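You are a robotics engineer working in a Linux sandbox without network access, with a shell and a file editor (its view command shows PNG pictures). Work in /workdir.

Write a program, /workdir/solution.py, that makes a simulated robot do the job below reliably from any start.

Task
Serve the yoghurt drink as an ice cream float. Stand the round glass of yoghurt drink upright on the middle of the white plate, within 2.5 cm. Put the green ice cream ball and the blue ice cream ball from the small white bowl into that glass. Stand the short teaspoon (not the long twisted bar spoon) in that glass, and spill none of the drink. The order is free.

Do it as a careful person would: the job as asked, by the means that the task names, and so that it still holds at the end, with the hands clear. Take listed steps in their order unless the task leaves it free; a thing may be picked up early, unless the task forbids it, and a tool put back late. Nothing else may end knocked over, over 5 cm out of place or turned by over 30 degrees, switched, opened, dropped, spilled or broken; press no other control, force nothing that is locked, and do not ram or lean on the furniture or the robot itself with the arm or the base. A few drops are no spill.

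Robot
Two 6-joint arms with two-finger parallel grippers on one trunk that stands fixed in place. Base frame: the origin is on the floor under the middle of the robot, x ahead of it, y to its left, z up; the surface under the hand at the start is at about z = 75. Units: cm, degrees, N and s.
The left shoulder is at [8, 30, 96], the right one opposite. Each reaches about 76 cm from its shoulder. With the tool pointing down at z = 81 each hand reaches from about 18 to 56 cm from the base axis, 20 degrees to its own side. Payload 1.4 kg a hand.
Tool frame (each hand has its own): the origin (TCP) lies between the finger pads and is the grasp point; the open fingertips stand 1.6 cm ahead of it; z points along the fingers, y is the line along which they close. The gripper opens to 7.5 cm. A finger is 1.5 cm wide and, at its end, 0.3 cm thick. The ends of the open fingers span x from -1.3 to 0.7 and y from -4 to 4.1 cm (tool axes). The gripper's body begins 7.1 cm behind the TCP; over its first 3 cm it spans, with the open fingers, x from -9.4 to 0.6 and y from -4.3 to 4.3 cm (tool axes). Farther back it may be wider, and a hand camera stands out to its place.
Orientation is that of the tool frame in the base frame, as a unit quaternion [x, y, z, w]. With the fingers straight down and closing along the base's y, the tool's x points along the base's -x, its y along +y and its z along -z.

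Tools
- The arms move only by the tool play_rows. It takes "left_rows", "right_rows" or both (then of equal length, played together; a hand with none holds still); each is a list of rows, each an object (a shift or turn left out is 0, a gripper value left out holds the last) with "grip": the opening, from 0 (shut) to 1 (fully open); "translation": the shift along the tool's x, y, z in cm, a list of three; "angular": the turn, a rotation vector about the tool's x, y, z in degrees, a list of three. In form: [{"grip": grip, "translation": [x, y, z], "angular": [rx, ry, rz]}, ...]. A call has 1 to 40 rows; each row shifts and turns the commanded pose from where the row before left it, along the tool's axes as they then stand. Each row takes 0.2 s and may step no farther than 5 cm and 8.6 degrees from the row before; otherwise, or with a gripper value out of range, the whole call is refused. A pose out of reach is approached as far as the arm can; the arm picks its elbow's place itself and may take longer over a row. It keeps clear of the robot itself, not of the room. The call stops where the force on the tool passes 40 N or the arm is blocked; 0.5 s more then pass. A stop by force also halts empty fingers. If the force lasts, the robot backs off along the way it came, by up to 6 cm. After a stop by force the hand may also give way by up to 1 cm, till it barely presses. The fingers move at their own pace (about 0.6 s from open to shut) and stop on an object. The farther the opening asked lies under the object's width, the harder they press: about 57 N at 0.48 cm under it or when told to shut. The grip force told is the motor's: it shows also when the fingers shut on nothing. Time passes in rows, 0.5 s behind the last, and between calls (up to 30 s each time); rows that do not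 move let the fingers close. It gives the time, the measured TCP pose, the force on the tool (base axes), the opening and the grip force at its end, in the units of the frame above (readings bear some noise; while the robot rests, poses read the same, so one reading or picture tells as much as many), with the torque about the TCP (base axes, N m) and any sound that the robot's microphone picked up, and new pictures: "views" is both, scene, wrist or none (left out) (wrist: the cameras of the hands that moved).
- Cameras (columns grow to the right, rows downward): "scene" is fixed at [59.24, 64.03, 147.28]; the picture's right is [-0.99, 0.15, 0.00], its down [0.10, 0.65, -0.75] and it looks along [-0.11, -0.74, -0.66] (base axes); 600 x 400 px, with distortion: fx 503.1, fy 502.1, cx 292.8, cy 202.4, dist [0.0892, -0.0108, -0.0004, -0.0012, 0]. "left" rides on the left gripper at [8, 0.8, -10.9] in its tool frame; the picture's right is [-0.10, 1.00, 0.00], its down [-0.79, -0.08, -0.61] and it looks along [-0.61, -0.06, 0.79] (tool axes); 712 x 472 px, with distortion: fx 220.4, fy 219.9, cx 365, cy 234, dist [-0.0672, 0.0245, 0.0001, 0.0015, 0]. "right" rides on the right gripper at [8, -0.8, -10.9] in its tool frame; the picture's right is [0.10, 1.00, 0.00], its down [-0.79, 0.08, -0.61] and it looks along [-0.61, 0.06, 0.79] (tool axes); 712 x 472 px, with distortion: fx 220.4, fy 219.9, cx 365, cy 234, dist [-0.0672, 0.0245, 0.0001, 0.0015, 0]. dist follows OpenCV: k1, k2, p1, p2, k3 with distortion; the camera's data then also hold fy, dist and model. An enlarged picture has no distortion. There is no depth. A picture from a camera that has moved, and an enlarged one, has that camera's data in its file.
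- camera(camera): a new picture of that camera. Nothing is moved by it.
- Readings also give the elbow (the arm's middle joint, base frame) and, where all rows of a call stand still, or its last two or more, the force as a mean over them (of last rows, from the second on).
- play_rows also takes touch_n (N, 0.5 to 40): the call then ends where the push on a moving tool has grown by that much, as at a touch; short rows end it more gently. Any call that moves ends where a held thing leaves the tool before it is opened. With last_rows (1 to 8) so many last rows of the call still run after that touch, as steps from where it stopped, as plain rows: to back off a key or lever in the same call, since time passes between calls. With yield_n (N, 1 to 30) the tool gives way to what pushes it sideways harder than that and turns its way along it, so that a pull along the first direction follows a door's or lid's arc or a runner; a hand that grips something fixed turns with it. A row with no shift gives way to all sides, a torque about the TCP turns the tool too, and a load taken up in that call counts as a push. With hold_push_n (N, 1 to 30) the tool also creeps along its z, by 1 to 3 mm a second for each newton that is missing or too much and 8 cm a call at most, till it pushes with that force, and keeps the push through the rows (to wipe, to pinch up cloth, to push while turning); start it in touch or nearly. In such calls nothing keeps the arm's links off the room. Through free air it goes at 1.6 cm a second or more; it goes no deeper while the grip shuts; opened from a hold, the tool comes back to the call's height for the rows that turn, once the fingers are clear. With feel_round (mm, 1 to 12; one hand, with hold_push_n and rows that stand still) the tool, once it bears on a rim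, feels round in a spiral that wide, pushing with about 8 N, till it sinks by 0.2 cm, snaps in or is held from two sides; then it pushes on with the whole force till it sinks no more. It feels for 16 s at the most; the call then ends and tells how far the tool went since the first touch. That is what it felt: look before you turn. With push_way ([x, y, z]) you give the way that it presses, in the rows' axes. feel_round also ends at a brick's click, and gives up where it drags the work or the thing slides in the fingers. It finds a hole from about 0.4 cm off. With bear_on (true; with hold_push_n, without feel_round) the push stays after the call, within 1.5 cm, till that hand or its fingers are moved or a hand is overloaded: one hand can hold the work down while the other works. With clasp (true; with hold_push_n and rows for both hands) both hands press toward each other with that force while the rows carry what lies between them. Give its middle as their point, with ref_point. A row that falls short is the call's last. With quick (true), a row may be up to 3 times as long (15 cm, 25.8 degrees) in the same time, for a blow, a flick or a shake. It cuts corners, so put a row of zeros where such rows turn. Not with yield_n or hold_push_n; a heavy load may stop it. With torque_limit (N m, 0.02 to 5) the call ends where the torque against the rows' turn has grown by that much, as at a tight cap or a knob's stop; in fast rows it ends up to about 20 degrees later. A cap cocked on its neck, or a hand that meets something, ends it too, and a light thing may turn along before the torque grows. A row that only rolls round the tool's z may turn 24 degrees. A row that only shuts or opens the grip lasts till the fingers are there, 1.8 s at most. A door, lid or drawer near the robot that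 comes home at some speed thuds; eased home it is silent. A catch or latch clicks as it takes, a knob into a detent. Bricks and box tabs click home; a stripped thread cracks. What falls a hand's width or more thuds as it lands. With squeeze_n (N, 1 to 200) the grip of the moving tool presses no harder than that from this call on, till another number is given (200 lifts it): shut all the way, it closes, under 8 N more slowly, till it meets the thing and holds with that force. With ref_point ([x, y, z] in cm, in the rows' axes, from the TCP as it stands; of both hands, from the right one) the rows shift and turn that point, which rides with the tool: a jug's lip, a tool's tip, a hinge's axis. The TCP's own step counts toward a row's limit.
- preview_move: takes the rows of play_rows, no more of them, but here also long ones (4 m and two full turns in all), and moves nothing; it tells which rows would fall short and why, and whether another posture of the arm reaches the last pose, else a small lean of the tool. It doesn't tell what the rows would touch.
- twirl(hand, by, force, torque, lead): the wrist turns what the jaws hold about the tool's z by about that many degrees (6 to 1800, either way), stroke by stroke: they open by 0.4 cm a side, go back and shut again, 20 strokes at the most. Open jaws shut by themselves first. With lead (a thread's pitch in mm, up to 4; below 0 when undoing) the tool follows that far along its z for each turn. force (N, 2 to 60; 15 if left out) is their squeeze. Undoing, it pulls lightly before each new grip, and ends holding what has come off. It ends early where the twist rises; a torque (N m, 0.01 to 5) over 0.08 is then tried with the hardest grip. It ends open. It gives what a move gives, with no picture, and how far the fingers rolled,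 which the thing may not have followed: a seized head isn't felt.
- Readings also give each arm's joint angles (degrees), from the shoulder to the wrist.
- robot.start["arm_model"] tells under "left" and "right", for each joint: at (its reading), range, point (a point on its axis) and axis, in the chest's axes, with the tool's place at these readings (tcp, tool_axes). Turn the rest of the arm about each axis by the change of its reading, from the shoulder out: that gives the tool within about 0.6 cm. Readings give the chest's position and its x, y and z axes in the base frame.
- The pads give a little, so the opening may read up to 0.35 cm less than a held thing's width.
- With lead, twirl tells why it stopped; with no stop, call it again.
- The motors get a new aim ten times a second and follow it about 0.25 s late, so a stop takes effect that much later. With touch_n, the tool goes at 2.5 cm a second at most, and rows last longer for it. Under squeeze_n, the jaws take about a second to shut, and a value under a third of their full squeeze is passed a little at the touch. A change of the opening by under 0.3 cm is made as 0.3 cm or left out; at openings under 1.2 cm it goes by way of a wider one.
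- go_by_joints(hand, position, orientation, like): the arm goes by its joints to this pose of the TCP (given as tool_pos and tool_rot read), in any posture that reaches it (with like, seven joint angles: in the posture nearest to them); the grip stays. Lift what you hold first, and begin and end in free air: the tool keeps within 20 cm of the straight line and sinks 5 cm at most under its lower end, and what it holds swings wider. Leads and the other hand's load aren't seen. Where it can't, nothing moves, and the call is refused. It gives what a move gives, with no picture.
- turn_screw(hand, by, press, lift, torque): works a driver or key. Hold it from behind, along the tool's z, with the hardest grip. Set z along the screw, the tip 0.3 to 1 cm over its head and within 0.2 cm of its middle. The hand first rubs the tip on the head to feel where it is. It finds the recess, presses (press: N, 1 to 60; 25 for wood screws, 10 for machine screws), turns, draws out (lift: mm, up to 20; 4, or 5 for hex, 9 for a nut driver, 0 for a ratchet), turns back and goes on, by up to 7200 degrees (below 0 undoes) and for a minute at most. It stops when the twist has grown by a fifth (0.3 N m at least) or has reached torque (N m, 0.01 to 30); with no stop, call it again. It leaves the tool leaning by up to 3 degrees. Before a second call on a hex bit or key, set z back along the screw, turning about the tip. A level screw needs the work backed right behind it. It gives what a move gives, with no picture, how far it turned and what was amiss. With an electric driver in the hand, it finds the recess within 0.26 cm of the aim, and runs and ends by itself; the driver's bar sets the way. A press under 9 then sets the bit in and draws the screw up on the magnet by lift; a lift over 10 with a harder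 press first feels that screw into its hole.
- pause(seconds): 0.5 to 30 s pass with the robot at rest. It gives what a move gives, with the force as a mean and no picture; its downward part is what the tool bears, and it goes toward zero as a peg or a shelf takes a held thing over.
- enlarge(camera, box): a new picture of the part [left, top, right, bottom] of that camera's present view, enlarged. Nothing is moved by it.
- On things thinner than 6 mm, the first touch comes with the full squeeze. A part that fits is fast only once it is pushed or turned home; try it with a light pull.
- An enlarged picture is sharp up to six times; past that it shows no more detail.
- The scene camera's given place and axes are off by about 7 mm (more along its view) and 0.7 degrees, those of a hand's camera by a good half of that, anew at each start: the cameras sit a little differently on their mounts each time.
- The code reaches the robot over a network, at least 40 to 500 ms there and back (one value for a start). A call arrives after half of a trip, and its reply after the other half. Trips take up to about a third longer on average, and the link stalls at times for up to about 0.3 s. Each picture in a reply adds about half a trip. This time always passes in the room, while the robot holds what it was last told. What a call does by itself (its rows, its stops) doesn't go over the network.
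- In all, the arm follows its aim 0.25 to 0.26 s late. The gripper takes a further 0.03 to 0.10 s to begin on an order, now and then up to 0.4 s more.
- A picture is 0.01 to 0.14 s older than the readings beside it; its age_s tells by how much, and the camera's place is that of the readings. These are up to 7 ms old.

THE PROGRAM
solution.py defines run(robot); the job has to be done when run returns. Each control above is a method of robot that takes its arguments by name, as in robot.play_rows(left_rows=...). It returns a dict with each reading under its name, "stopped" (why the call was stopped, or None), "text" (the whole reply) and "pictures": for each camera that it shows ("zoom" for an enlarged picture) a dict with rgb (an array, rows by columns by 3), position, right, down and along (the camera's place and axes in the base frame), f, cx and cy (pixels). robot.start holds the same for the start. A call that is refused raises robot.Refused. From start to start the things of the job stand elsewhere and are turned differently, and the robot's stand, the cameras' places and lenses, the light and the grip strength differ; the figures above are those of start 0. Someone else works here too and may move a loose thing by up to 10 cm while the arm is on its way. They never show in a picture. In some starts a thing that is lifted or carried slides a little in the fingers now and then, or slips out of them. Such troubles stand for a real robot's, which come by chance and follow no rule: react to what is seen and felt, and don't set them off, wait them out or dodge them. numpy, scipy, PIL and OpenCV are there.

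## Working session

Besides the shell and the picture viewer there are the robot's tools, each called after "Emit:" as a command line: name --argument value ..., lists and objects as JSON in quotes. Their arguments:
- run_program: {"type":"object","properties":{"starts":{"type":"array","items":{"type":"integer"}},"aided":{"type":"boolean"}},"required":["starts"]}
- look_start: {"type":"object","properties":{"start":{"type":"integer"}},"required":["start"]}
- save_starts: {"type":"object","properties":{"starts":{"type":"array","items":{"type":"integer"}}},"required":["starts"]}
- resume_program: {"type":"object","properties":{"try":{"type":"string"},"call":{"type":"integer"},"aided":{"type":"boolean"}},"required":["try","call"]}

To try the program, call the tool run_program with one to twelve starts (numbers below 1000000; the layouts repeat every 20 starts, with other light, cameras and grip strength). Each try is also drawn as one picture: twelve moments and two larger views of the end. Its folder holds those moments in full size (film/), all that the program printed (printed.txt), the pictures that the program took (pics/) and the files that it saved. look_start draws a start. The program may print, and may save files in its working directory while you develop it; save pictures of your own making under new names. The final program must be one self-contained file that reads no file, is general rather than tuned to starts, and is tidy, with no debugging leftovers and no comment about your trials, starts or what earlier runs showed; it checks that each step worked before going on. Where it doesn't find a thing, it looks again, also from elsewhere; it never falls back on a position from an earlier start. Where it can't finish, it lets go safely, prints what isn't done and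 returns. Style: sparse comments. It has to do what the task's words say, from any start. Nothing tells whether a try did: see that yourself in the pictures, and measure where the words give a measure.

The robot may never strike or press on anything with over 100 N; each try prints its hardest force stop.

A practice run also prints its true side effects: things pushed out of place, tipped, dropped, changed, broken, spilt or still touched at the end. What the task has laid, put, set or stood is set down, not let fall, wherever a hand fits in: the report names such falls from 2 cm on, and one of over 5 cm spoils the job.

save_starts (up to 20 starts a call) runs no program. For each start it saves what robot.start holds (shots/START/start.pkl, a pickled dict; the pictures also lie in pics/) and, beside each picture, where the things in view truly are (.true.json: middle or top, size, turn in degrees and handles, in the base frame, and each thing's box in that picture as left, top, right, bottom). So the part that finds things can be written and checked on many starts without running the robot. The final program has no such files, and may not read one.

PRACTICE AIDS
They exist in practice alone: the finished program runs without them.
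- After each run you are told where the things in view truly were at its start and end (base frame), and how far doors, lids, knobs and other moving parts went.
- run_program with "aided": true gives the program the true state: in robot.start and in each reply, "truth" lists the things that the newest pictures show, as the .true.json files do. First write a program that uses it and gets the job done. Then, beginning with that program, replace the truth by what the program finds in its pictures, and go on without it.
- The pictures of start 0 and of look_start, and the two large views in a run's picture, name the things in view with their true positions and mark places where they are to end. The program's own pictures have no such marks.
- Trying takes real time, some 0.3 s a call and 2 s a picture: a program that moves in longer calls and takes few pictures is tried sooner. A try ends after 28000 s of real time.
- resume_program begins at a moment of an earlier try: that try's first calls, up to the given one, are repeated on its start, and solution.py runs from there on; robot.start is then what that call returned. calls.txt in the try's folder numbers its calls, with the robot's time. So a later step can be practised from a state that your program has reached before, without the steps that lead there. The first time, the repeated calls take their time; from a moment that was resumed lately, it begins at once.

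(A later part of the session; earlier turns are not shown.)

View /tmp/a.png

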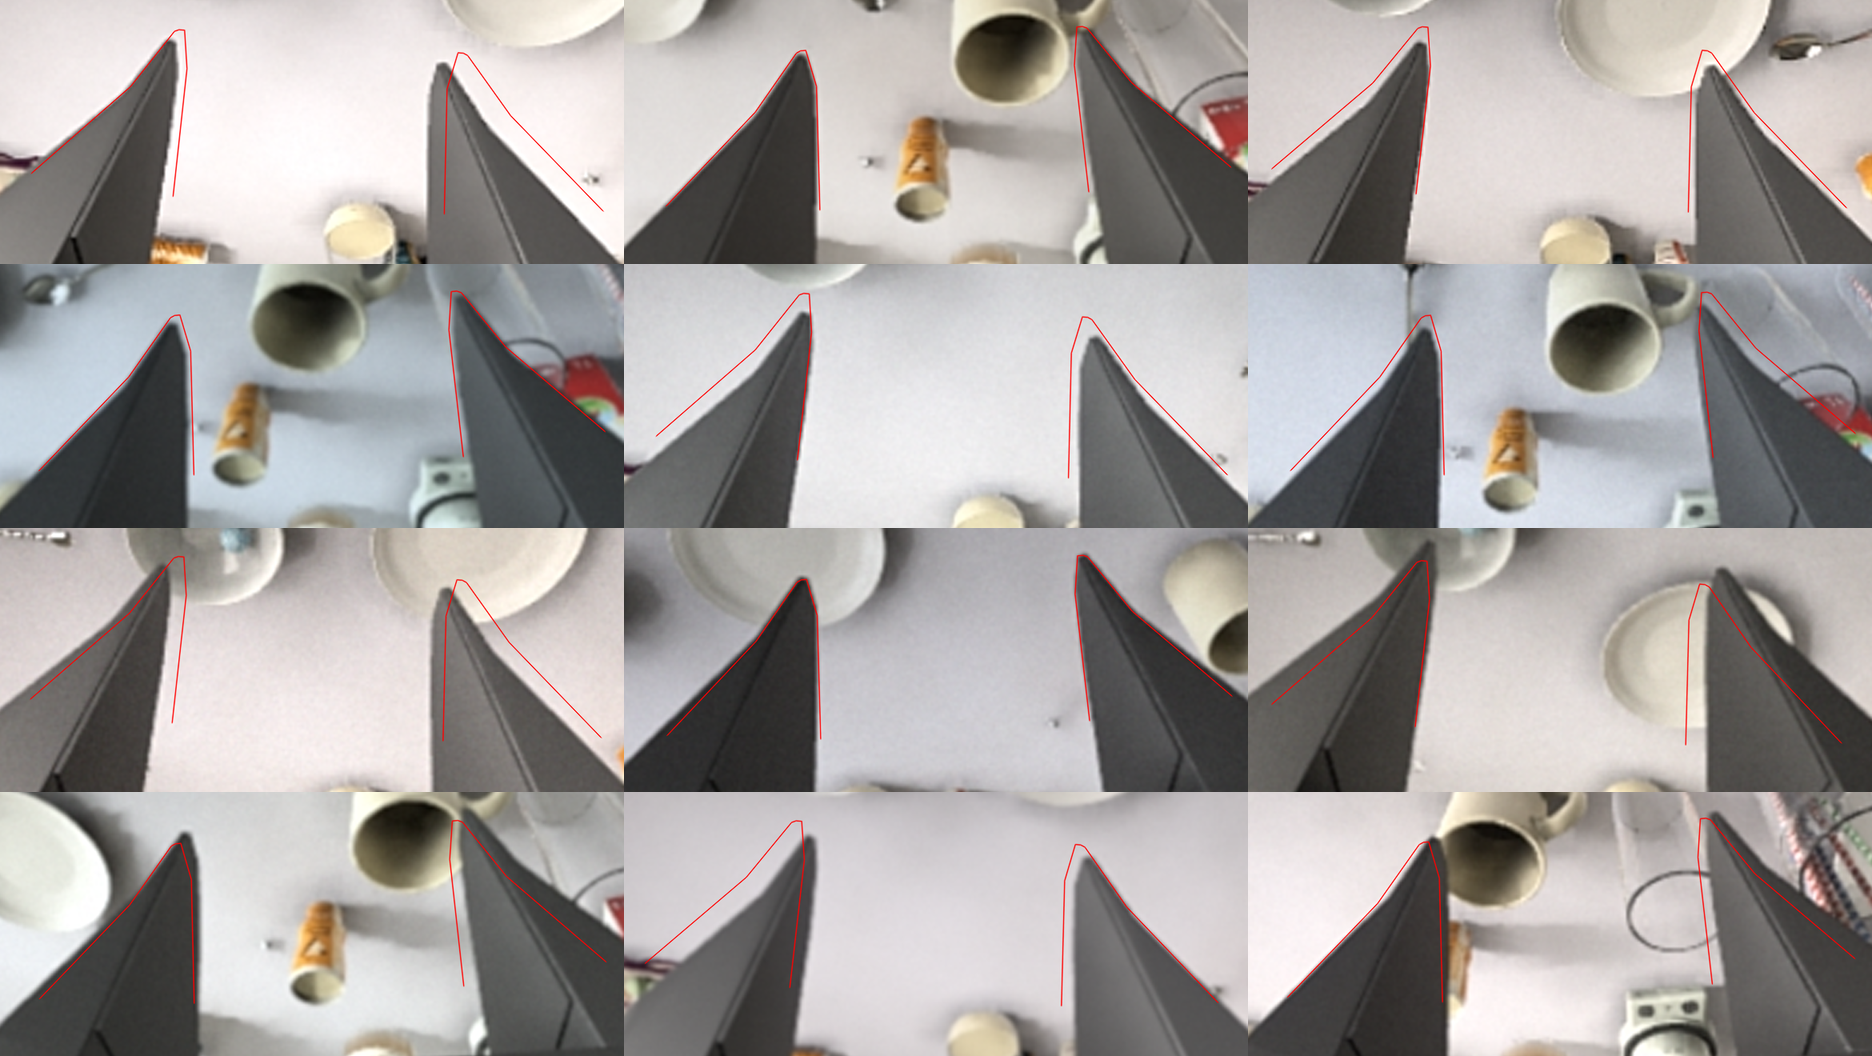

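```bash
cd /workdir && ls -la src tools runs && cat src/base.py src/find.py src/fit.py
```

```text
runs:
total 32
drwxr-xr-x 8 agent agent 4096 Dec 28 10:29 .
drwxr-xr-x 8 agent agent 4096 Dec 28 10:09 ..
drwxr-xr-x 4 agent agent 4096 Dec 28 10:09 002_start2
drwxr-xr-x 4 agent agent 4096 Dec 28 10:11 003_start2
drwxr-xr-x 4 agent agent 4096 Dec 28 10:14 004_start3
drwxr-xr-x 4 agent agent 4096 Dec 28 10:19 005_start2
drwxr-xr-x 4 agent agent 4096 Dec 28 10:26 006_start18
drwxr-xr-x 4 agent agent 4096 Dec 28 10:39 007_start18

src:
total 52
drwxr-xr-x 2 agent agent 4096 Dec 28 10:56 .
drwxr-xr-x 8 agent agent 4096 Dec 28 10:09 ..
-rw-r--r-- 1 agent agent 2007 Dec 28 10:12 arm0.py
-rw-r--r-- 1 agent agent 4636 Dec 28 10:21 arm1.py
-rw-r--r-- 1 agent agent 3984 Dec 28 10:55 base.py
-rw-r--r-- 1 agent agent  862 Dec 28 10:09 e1.py
-rw-r--r-- 1 agent agent 1076 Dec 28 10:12 e2.py
-rw-r--r-- 1 agent agent 1272 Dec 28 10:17 e3.py
-rw-r--r-- 1 agent agent 1701 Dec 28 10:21 e4.py
-rw-r--r-- 1 agent agent 3016 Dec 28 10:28 e5.py
-rw-r--r-- 1 agent agent 3663 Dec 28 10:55 find.py
-rw-r--r-- 1 agent agent 2947 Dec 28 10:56 fit.py

tools:
total 24
drwxr-xr-x 2 agent agent 4096 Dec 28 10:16 .
drwxr-xr-x 8 agent agent 4096 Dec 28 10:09 ..
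-rw-r--r-- 1 agent agent  562 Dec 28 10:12 mont.py
-rw-r--r-- 1 agent agent 2939 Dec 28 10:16 pose.py
-rw-r--r-- 1 agent agent  970 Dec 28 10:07 summ.py
-rw-r--r-- 1 agent agent 1441 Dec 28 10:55 util.py
import numpy as np
import cv2
from scipy.spatial.transform import Rotation as Rot, Slerp
from scipy.optimize import least_squares

UP = np.array([0.0, 0.0, 1.0])


def unit(v):
    v = np.asarray(v, float)
    return v / np.linalg.norm(v, axis=-1, keepdims=True)


def rotvec(v):
    return Rot.from_rotvec(v).as_matrix()


def logrot(R):
    return Rot.from_matrix(R).as_rotvec()


def tool_frame(yaw, pitch, roll=0.0):
    """Fingers down, pitched outward by pitch toward the heading yaw, then rolled about them."""
    down = np.diag([-1.0, 1.0, -1.0])
    return Rot.from_euler('ZY', [yaw, -pitch], degrees=True).as_matrix() @ down @ rotvec([0, 0, np.radians(roll)])


class View:
    def __init__(self, pic):
        self.rgb = np.asarray(pic['rgb'])
        self.p = np.array(pic['position'], float)
        u, _, vt = np.linalg.svd(np.array([pic['right'], pic['down'], pic['along']], float).T)
        self.R = u @ vt
        self.K = np.array([[pic['f'], 0, pic['cx']], [0, pic.get('fy', pic['f']), pic['cy']], [0, 0, 1]], float)
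        self.dist = np.array(pic.get('dist', np.zeros(5)), float)

    def project(self, pts):
        c = (np.asarray(pts, float) - self.p) @ self.R
        z = np.maximum(c[..., 2], 1e-3)
        x, y = c[..., 0] / z, c[..., 1] / z
        k1, k2, p1, p2, k3 = self.dist
        r2 = x * x + y * y
        g = 1 + r2 * (k1 + r2 * (k2 + r2 * k3))
        xd = x * g + 2 * p1 * x * y + p2 * (r2 + 2 * x * x)
        yd = y * g + p1 * (r2 + 2 * y * y) + 2 * p2 * x * y
        return np.stack([self.K[0, 0] * xd + self.K[0, 2], self.K[1, 1] * yd + self.K[1, 2]], -1)

    def sees(self, pts, margin=0):
        c = (np.asarray(pts, float) - self.p) @ self.R
        px, (h, w) = self.project(pts), self.rgb.shape[:2]
        ahead = c[..., 2] > 0.35 * np.linalg.norm(c, axis=-1)
        return ahead & np.all((px >= margin) & (px <= np.array([w, h]) - 1 - margin), axis=-1)

    def rays(self, px):
        px = np.asarray(px, float)
        n = cv2.undistortPointsIter(px.reshape(-1, 1, 2), self.K, self.dist, None, None, (cv2.TERM_CRITERIA_COUNT, 20, 0))
        d = np.c_[n.reshape(-1, 2), np.ones(len(n))] @ self.R.T
        return unit(d).reshape(px.shape[:-1] + (3,))

    def on_plane(self, px, z):
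        d = self.rays(px)
        return self.p + d * ((z - self.p[2]) / d[..., 2])[..., None]


class Kinematics:
    def __init__(self, model, chest_pos, chest_axes):
        C, c = np.array(chest_axes, float).T, np.array(chest_pos, float)
        self.live = [i for i, a in enumerate(model['axis']) if np.linalg.norm(a) > 0.5]
        self.at = np.array(model['at'])[self.live]
        self.range = np.array(model['range'])[self.live]
        self.point = np.array(model['point'])[self.live] @ C.T + c
        self.axis = unit(np.array(model['axis'])[self.live] @ C.T)
        self.tcp = C @ np.array(model['tcp']) + c
        u, _, vt = np.linalg.svd(C @ np.array(model['tool_axes']).T)
        self.R0 = u @ vt

    def forward(self, q):
        R, t = np.eye(3), np.zeros(3)
        points, axes = [], []
        turns = rotvec(self.axis * np.radians(q - self.at)[:, None])
        for p, a, Q in zip(self.point, self.axis, turns):
            points.append(R @ p + t)
            axes.append(R @ a)
            t = t + R @ (p - Q @ p)
            R = R @ Q
        return R @ self.tcp + t, R @ self.R0, np.array(points), np.array(axes)

    def inverse(self, p, R, q0, margin=2.0):
        lo, hi = self.range[:, 0] + margin, self.range[:, 1] - margin
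        q = np.clip(q0, lo, hi)
        for _ in range(40):
            pp, RR, pts, ax = self.forward(q)
            e = np.r_[p - pp, 20 * logrot(R @ RR.T)]
            if np.linalg.norm(e) < 0.02:
                break
            J = np.r_[np.cross(ax, pp - pts).T, 20 * ax.T]
            dq = np.degrees(np.linalg.solve(J.T @ J + 1.0 * np.eye(len(q)), J.T @ e))
            q = np.clip(q + dq * min(1, 25 / np.abs(dq).max()), lo, hi)
        return q, float(np.linalg.norm(e))

TABLE = 75.0
PLATE_R, PLATE_H, PLATE_FLOOR = 8.42, 1.9, 0.6
BOWL_R, BOWL_H, BOWL_FLOOR = 5.8, 4.6, 0.5
BALL_R = 1.2
GLASS_Z = np.array([0, 0.3, 0.8, 1.5, 2.2, 3, 4, 5, 6, 7, 8, 8.8])
GLASS_R = np.array([2.66, 3.22, 3.6, 3.88, 3.99, 4.03, 4.0, 3.88, 3.68, 3.45, 3.22, 3.08])
RIM_R, RIM_H, DRINK_R, DRINK_H = 3.1, 9.05, 3.95, 3.2
SPOON_L = 14.0


def channels(rgb):
    """Log brightness, yellowness and greenness."""
    r, g, b = np.log(rgb.astype(np.float32) + 12).transpose(2, 0, 1)
    return np.dstack([(r + g + b) / 3, (r + g) / 2 - b, g - (r + b) / 2])


def blur(img, sigma):
    return cv2.GaussianBlur(img, (0, 0), sigma)


def correlate(img, kernel):
    return cv2.filter2D(img.astype(np.float32), -1, kernel.astype(np.float32), borderType=cv2.BORDER_CONSTANT)


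class Plan:
    """A picture resampled onto level planes; rows run along x, columns along y."""

    def __init__(self, view, xs=(12, 90), ys=(-55, 60), cell=0.2):
        self.view, self.cell = view, cell
        self.x, self.y = np.arange(*xs, cell), np.arange(*ys, cell)
        self.source = channels(view.rgb)
        centre = np.array([self.x.mean(), self.y.mean(), TABLE])
        per_cell = view.K[0, 0] * cell / np.linalg.norm(centre - view.p)
        if per_cell > 1.5:
            self.source = blur(self.source, 0.4 * per_cell)

    def layer(self, z):
        pts = np.stack(np.broadcast_arrays(self.x[:, None], self.y[None], z), -1)
        px = self.view.project(pts).astype(np.float32)
        img = cv2.remap(self.source, px[..., 0], px[..., 1], cv2.INTER_LINEAR, borderMode=cv2.BORDER_REPLICATE)
        return img, self.view.sees(pts, 2)

    def offsets(self, reach):
        a = np.arange(-np.ceil(reach / self.cell), np.ceil(reach / self.cell) + 1) * self.cell
        return np.meshgrid(a, a, indexing='ij')

    def ring(self, z, radius, floor=0.012):
        """How well the edges round each place follow a level circle: 1 at most."""
        img, seen = self.layer(z)
        g = blur(img[..., 0], 0.8)
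        gx, gy = cv2.Sobel(g, -1, 0, 1) / 8, cv2.Sobel(g, -1, 1, 0) / 8
        norm = seen / (blur(gx * gx + gy * gy, 1.0) + floor ** 2)
        dx, dy = self.offsets(radius + 1)
        k = np.exp(-0.5 * ((np.hypot(dx, dy) - radius) / (0.8 * self.cell)) ** 2)
        k, a = k / k.sum(), 2 * np.arctan2(dy, dx)
        return correlate((gx * gx - gy * gy) * norm, k * np.cos(a)) + correlate(2 * gx * gy * norm, k * np.sin(a))

    def disc(self, img, outer, inner=-1.0):
        r = np.hypot(*self.offsets(outer))
        k = (r <= outer) & (r > inner)
        return correlate(img, k / k.sum())

    def peaks(self, score, count=3, apart=4.0):
        score, out = score.copy(), []
        for _ in range(count):
            i, j = np.unravel_index(score.argmax(), score.shape)
            out.append((float(score[i, j]), np.array([self.x[i], self.y[j]])))
            score[np.hypot(self.x[:, None] - self.x[i], self.y[None] - self.y[j]) < apart] = -np.inf
        return out

    def table_colour(self):
        img, seen = self.layer(TABLE)
        return np.median(img[seen], axis=0)

    def plate(self):
        return self.ring(TABLE + PLATE_H, PLATE_R)

    def bowl(self):
        return self.ring(TABLE + BOWL_H, BOWL_R - 0.1)

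    def glass(self, foot=TABLE):
        ref = self.table_colour()
        img, seen = self.layer(foot + DRINK_H)
        d = img - ref
        drink = np.clip(np.maximum(d[..., 1] / 0.2, (img[..., 0] - 5.35) / 0.1), 0, 1) * (d[..., 0] > -0.3) * (d[..., 1] < 0.6) * seen
        fill = self.disc(drink, DRINK_R - 0.5)
        return fill * (self.ring(foot + RIM_H, RIM_R) + self.ring(foot + DRINK_H, DRINK_R)).clip(0)


def sample(img, px):
    px = px.astype(np.float32)
    flat = px.reshape(len(px), -1, 2)
    out = cv2.remap(img, flat[..., 0], flat[..., 1], cv2.INTER_LINEAR, borderMode=cv2.BORDER_REPLICATE)
    return out.reshape(px.shape[:-1] + img.shape[2:])


def snap(img, px, normal, sign, reach, floor):
    """The strongest step across each outline point: its place and its weight (0 to 1).

    sign holds the expected change of each channel along the normal; all zeros takes any step."""
    steps = np.linspace(-reach, reach, 2 * int(np.ceil(2 * reach)) + 1)
    along = np.stack([-normal[:, 1], normal[:, 0]], -1)
    line = px[:, None] + normal[:, None] * steps[None, :, None]
    profile = sum(sample(img, line + k * along[:, None]) for k in (-3, -1.5, 0, 1.5, 3)) / 5
    slope = np.gradient(profile, steps, axis=1)
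    free = ~sign.any(axis=1)
    gain = np.where(free[:, None], np.linalg.norm(slope, axis=2), np.einsum('nsc,nc->ns', slope, sign)).clip(0)
    gain = gain * (1 - 0.4 * (steps / reach) ** 2)
    k = gain[:, 1:-1].argmax(1) + 1
    lo, top, hi = (gain[np.arange(len(px)), k + i] for i in (-1, 0, 1))
    shift = steps[k] + (steps[1] - steps[0]) * np.clip(0.5 * (lo - hi) / np.minimum(lo - 2 * top + hi, -1e-9), -1, 1)
    return px + normal * shift[:, None], top ** 2 / (top ** 2 + floor ** 2) * (top >= np.maximum(lo, hi))


def fit_outline(view, outline, x0, mean, spread, reaches, floor=0.01, near=1.0):
    """Moves the parameters till outline(x) -> (pixels, normals, signs, visible) lies on the picture's edges.

    Gives the parameters and the share of the visible outline that found its edge."""
    source, x = channels(view.rgb), np.array(x0, float)
    for reach in reaches:
        sigma = max(0.8, reach / 6)
        px, normal, sign, seen = outline(x)
        if seen.sum() < 12:
            return x, 0.0
        edge, weight = snap(blur(source, sigma), px, normal, sign, reach, floor / np.sqrt(sigma))
        weight, scale = weight * seen, max(near * 0.7, reach / 4)
        for _ in range(4):
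            miss = ((outline(x)[0] - edge) * normal).sum(1)
            J = np.array([((outline(x + d)[0] - edge) * normal).sum(1) - miss for d in np.diag(spread * 0.01)]).T / 0.01
            w = weight / (1 + (miss / scale) ** 2) ** 2 / scale ** 2 * 0.15
            x = x - spread * np.linalg.solve(J.T @ (J * w[:, None]) + np.eye(len(x)), J.T @ (w * miss) + (x - mean) / spread)
    miss = ((outline(x)[0] - edge) * normal).sum(1)
    return x, float((weight * np.exp(-0.5 * (miss / near) ** 2)).sum() / seen.sum())


def trace(view, pts, tangent, outward):
    """Pixels of outline points and their normals, on the side that outward points to."""
    px = view.project(pts)
    t = unit(view.project(pts + 0.02 * tangent) - px + 1e-9)
    normal = np.stack([t[:, 1], -t[:, 0]], -1)
    side = ((view.project(pts + 0.02 * outward) - px) * normal).sum(1)
    return px, normal * np.where(side < 0, -1, 1)[:, None]
```

```bash
cd /workdir && cat src/arm1.py src/e5.py tools/util.py tools/mont.py
```

```text
class Arm:
    def __init__(self, robot, side):
        self.robot, self.side = robot, side
        s = robot.start
        self.kin = Kinematics(s['arm_model'][side], s['chest position'], s['chest axes'])
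        self.read(s)
        self.cp, self.cR = self.p.copy(), self.R.copy()
        self.base = self.kin.point[0]

    def read(self, r):
        h = self.side
        if h + '_tool_pos' in r:
            self.p = np.array(r[h + '_tool_pos'], float)
            self.R = Rot.from_quat(r[h + '_tool_rot']).as_matrix()
            self.q = np.array(r[h + '_joint angles'], float)[self.kin.live]
            self.width = r[h + '_gripper_width']
            self.force = np.array(r[h + '_wrist_force'], float)
        if 'truth' in r:
            for t in r['truth']: TRUTH[t['name']] = t
        self.last = r

    def play(self, poses, grip=None, rest=0, tag='', **kw):
        rows, p, R = [], self.cp, self.cR
        for p1, R1 in poses:
            rows.append({'translation': (R.T @ (p1 - p)).tolist(), 'angular': np.degrees(logrot(R.T @ R1)).tolist()})
            p, R = p1, R1
        rows += [{'translation': [0, 0, 0]} for _ in range(rest)]
        if grip is not None:
            rows[0]['grip'] = grip / 7.5
        for i in range(0, len(rows), 40):
            r = self.robot.play_rows(**{self.side + '_rows': rows[i:i + 40]}, **kw)
            self.read(r)
            if r['stopped']: break
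        self.cp, self.cR = p, R
        extra = [l for l in r['text'].split('\n') if not l.startswith(('time', 'left_', 'right_', 'chest')) and 'allow a turn' not in l]
        print(self.side[0], tag, r['time'], 'cmd', p.round(2), 'err', (self.p - p).round(2), np.degrees(logrot(self.R @ R.T)).round(1), 'F', self.force, 'w', self.width, r[self.side + '_finger_force'], r['stopped'], extra or '')
        if r['stopped'] or any('out of reach' in e for e in extra):
            self.cp, self.cR = self.p.copy(), self.R.copy()
        return r

    def line(self, p, R=None, step=2.0, turn=5.0, **kw):
        p = np.array(p, float)
        R = self.cR if R is None else R
        w = logrot(self.cR.T @ R)
        n = max(1, int(np.ceil(max(np.linalg.norm(p - self.cp) / step, np.degrees(np.linalg.norm(w)) / turn))))
        s = np.arange(1, n + 1) / n
        s = 0.5 * s + 0.25 * (1 - np.cos(np.pi * s))
        return self.play([(self.cp + (p - self.cp) * k, self.cR @ rotvec(w * k)) for k in s], **kw)

    def settle(self, p, tol=0.12, tries=4):
        for _ in range(tries):
            e = p - self.p
            if np.linalg.norm(e) < tol: break
            self.line(self.cp + e, tag='settle')

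    def travel(self, p, R, **kw):
        q, e = self.kin.inverse(np.array(p, float), R, self.q)
        if e > 0.1:
            q, e = self.kin.inverse(np.array(p, float), R, np.array([0, 20, 90, 30, 90, 0.]))
        print('travel', q.round(0), round(e, 2))
        q0, _ = self.kin.inverse(self.cp, self.cR, self.q, 0)
        n = 2
        while True:
            P = [self.kin.forward(q0 + (q - q0) * k)[:2] for k in np.arange(0, n + 1) / n]
            if max(np.linalg.norm(a[0] - b[0]) for a, b in zip(P, P[1:])) < 3 and max(np.linalg.norm(logrot(a[1].T @ b[1])) for a, b in zip(P, P[1:])) < np.radians(7): break
            n += 1
        return self.play(P[1:], **kw)

    def grip(self, w, **kw):
        return self.play([(self.cp, self.cR)], grip=w, rest=kw.pop('rest', 0), tag='grip', **kw)

TRUTH = {}
LOG = []
def azimuth(v): return np.degrees(np.arctan2(v[1], v[0]))

class Eye:
    def __init__(self, robot):
        self.robot = robot
        self.V = View(robot.start['pictures']['scene']) if 'scene' in robot.start['pictures'] else View(robot.camera(camera='scene')['pictures']['scene'])
    def note(self, r):
        for t in r.get('truth', []): TRUTH[t['name']] = t
        return r
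    def zoom(self, p, w):
        cx, cy = self.V.project(p)
        cx = np.clip(cx, w, 599 - w); cy = np.clip(cy, w / 1.5, 399 - w / 1.5)
        return self.note(self.robot.enlarge(camera='scene', box=[int(cx-w), int(cy-w/1.5), int(cx+w), int(cy+w/1.5)]))
    def hand(self, A, p=None, w=100):
        r = self.note(self.robot.camera(camera=A.side))
        if p is not None:
            cx, cy = View(r['pictures'][A.side]).project(p)
            cx = np.clip(cx, w, 711 - w); cy = np.clip(cy, w / 1.5, 471 - w / 1.5)
            r = self.note(self.robot.enlarge(camera=A.side, box=[int(cx-w), int(cy-w/1.5), int(cx+w), int(cy+w/1.5)]))
        return r
def tr(n): return np.array(TRUTH[n]['centre'], float)
def show(n): t = TRUTH[n]; print('   TRUE', n, t['centre'], t['yaw'], t['tilt'], t['foot_top_z'])

def glass(A, E):
    g = tr('round glass')
    d = g - A.base
    yaw = azimuth(d); u = unit([d[0], d[1], 0])
    pitch = 57
    R = tool_frame(yaw, pitch)
    G = g * [1, 1, 0] + [0, 0, 84.8] - 0.0 * u
    A.travel(G - 12 * u + 5 * UP, R)
    A.line(G - 6.5 * u); A.settle(G - 6.5 * u)
    E.hand(A, g + UP, 120)
    A.line(A.cp + G - A.p, step=0.7); A.settle(G, tries=2)
    E.hand(A, g + UP, 150); E.zoom(g + 3 * UP, 100); show('round glass')
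    A.grip(0, squeeze_n=35, rest=3)
    E.hand(A, g + UP, 150); show('round glass')
    z0 = A.p[2]
    for k in range(4):
        A.line(A.cp + 1.5 * UP, step=0.5)
        E.zoom(g + 4 * UP, 100); show('round glass')
    E.hand(A, A.p - 4 * UP, 150)
    P = tr('side plate')
    d = P - A.base; yaw2 = azimuth(d) - 20
    R2 = tool_frame(yaw2, pitch)
    P1 = P * [1, 1, 0] + [0, 0, A.cp[2]]
    A.line(P1, R2, step=1.2, turn=2)
    E.hand(A, A.p - 4 * UP, 150); E.zoom(P1 - 5 * UP, 100); show('round glass'); show('side plate')
    A.line(A.cp + (tr('side plate') - tr('round glass')) * [1, 1, 0] - (tr('round glass')[2] - 81.3) * UP, step=0.5)
    for k in range(6):
        E.zoom(P1 - 5 * UP, 100); show('round glass')
        A.line(A.cp - 0.6 * UP, step=0.3, rest=2)
    A.grip(7.5, rest=2)
    E.zoom(P1 - 5 * UP, 100); show('round glass')
    u = unit(R2[:, 2] * [1, 1, 0])
    A.line(A.cp - 2 * u + 6 * UP, step=0.7)
    E.hand(A, P1 - 7 * UP, 140); E.zoom(P1 - 5 * UP, 100); show('round glass')

def ball(A, E, name, depth):
    b = tr(name); other = tr('blue ice cream ball' if 'green' in name else 'green ice cream ball')
    yaw = azimuth(b - A.base)
    R = tool_frame(yaw - 30, 15)
    A.travel(b + 14 * UP, R, grip=4.2)
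    E.hand(A, b, 120)
    b = tr(name)
    A.line(b + 5 * UP - 1.0 * R[:, 2]); A.settle(b + 5 * UP - 1.0 * R[:, 2])
    E.hand(A, b, 100)
    G = b - 0.9 * R[:, 2] + 0.3 * UP
    A.line(A.cp + G - A.p, step=0.7); A.settle(G, tries=2)
    E.hand(A, b, 80); show(name)
    A.grip(0, squeeze_n=4, rest=8)
    E.hand(A, b, 80); show(name)
    A.line(A.cp + 12 * UP, step=1)
    E.hand(A, A.p, 80); show(name)
    g = tr('round glass')
    R = tool_frame(azimuth(g - A.base), 21)
    A.line(g * [1, 1, 0] + 89 * UP, R)
    E.hand(A, g + 3 * UP, 130); show(name)
    A.line(A.cp + (g - tr(name)) * [1, 1, 0] - 2 * UP - 0.6 * unit(R[:, 2] * [1, 1, 0]), step=0.5)
    E.hand(A, g + 3 * UP, 130); E.zoom(g + 3 * UP, 100); show(name)
    A.line(A.cp + (84.2 - depth - tr(name)[2]) * UP, step=0.5)
    E.hand(A, g + 3 * UP, 130); E.zoom(g + 3 * UP, 100); show(name); show('round glass')
    A.grip(A.width + 0.5, rest=4)
    E.hand(A, g + 3 * UP, 130); E.zoom(g + 3 * UP, 100); show(name); show('round glass')
    A.line(A.cp + 8 * UP, step=1)
    E.hand(A, g + 3 * UP, 130); E.zoom(g + 3 * UP, 100); show(name)

def run(robot):
    np.set_printoptions(precision=2, suppress=True, linewidth=200)
    A = Arm(robot, 'right'); E = Eye(robot)
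    glass(A, E)
    ball(A, E, 'green ice cream ball', 0.0)
    ball(A, E, 'blue ice cream ball', 2.3)
import sys,json,pickle,glob,os
sys.path.insert(0,'/workdir/src')
import numpy as np,cv2
from PIL import Image
from base import *
np.set_printoptions(precision=2,suppress=True,linewidth=180)
def loadpic(f):
    f=f[:-4] if f.endswith('.png') else f
    d=json.load(open(f+'.json')); d['rgb']=np.array(Image.open(f+'.png').convert('RGB')); return d
def load(f): return View(loadpic(f))
def draw(im,px,col=(255,0,0),s=1,closed=False):
    px=(np.asarray(px)+0.5)*s-0.5
    cv2.polylines(im,[np.round(px*16).astype(np.int32).reshape(-1,1,2)],closed,col,1,cv2.LINE_AA,4)
def dots(im,px,col=(255,0,0),s=1,r=1):
    for p in np.asarray(px).reshape(-1,2):
        p=(p+0.5)*s-0.5
        if np.all(np.abs(p)<1e5): cv2.circle(im,(int(round(p[0])),int(round(p[1]))),r,col,-1)
def big(im,s): return cv2.resize(im,None,fx=s,fy=s,interpolation=cv2.INTER_CUBIC)
def save(im,f='/tmp/a.png'): Image.fromarray(im).save(f)
def circ(c,r,n=90):
    a=np.linspace(0,2*np.pi,n); return np.c_[c[0]+r*np.cos(a),c[1]+r*np.sin(a),np.full(n,c[2])]
def mods(*names):
    G=globals()
    for n in names: exec(compile(open(f'/workdir/src/{n}.py').read(),f'/workdir/src/{n}.py','exec'),G)
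    sys._getframe(1).f_globals.update({k:v for k,v in G.items() if not k.startswith('__')})
def truth(s):
    T={}
    for c in ('scene','left','right'):
        for t in json.load(open(f'/workdir/shots/{s}/pics/000_{c}.true.json'))['things']: T.setdefault(t['name'],t)
    return T
import sys
from PIL import Image
def mont(files,out,cols=2,scale=1.0):
    ims=[Image.open(x).convert('RGB') if isinstance(x,str) else Image.fromarray(x) for x in files]
    ims=[i.resize((int(i.width*scale),int(i.height*scale)),Image.LANCZOS) for i in ims]
    w=max(i.width for i in ims);h=max(i.height for i in ims)
    im=Image.new('RGB',(cols*w,((len(ims)+cols-1)//cols)*h))
    for i,x in enumerate(ims): im.paste(x,((i%cols)*w,(i//cols)*h))
    im.save(out)
if __name__=='__main__':
    mont(sys.argv[3:],'/tmp/a.png',int(sys.argv[1]),float(sys.argv[2]))
```

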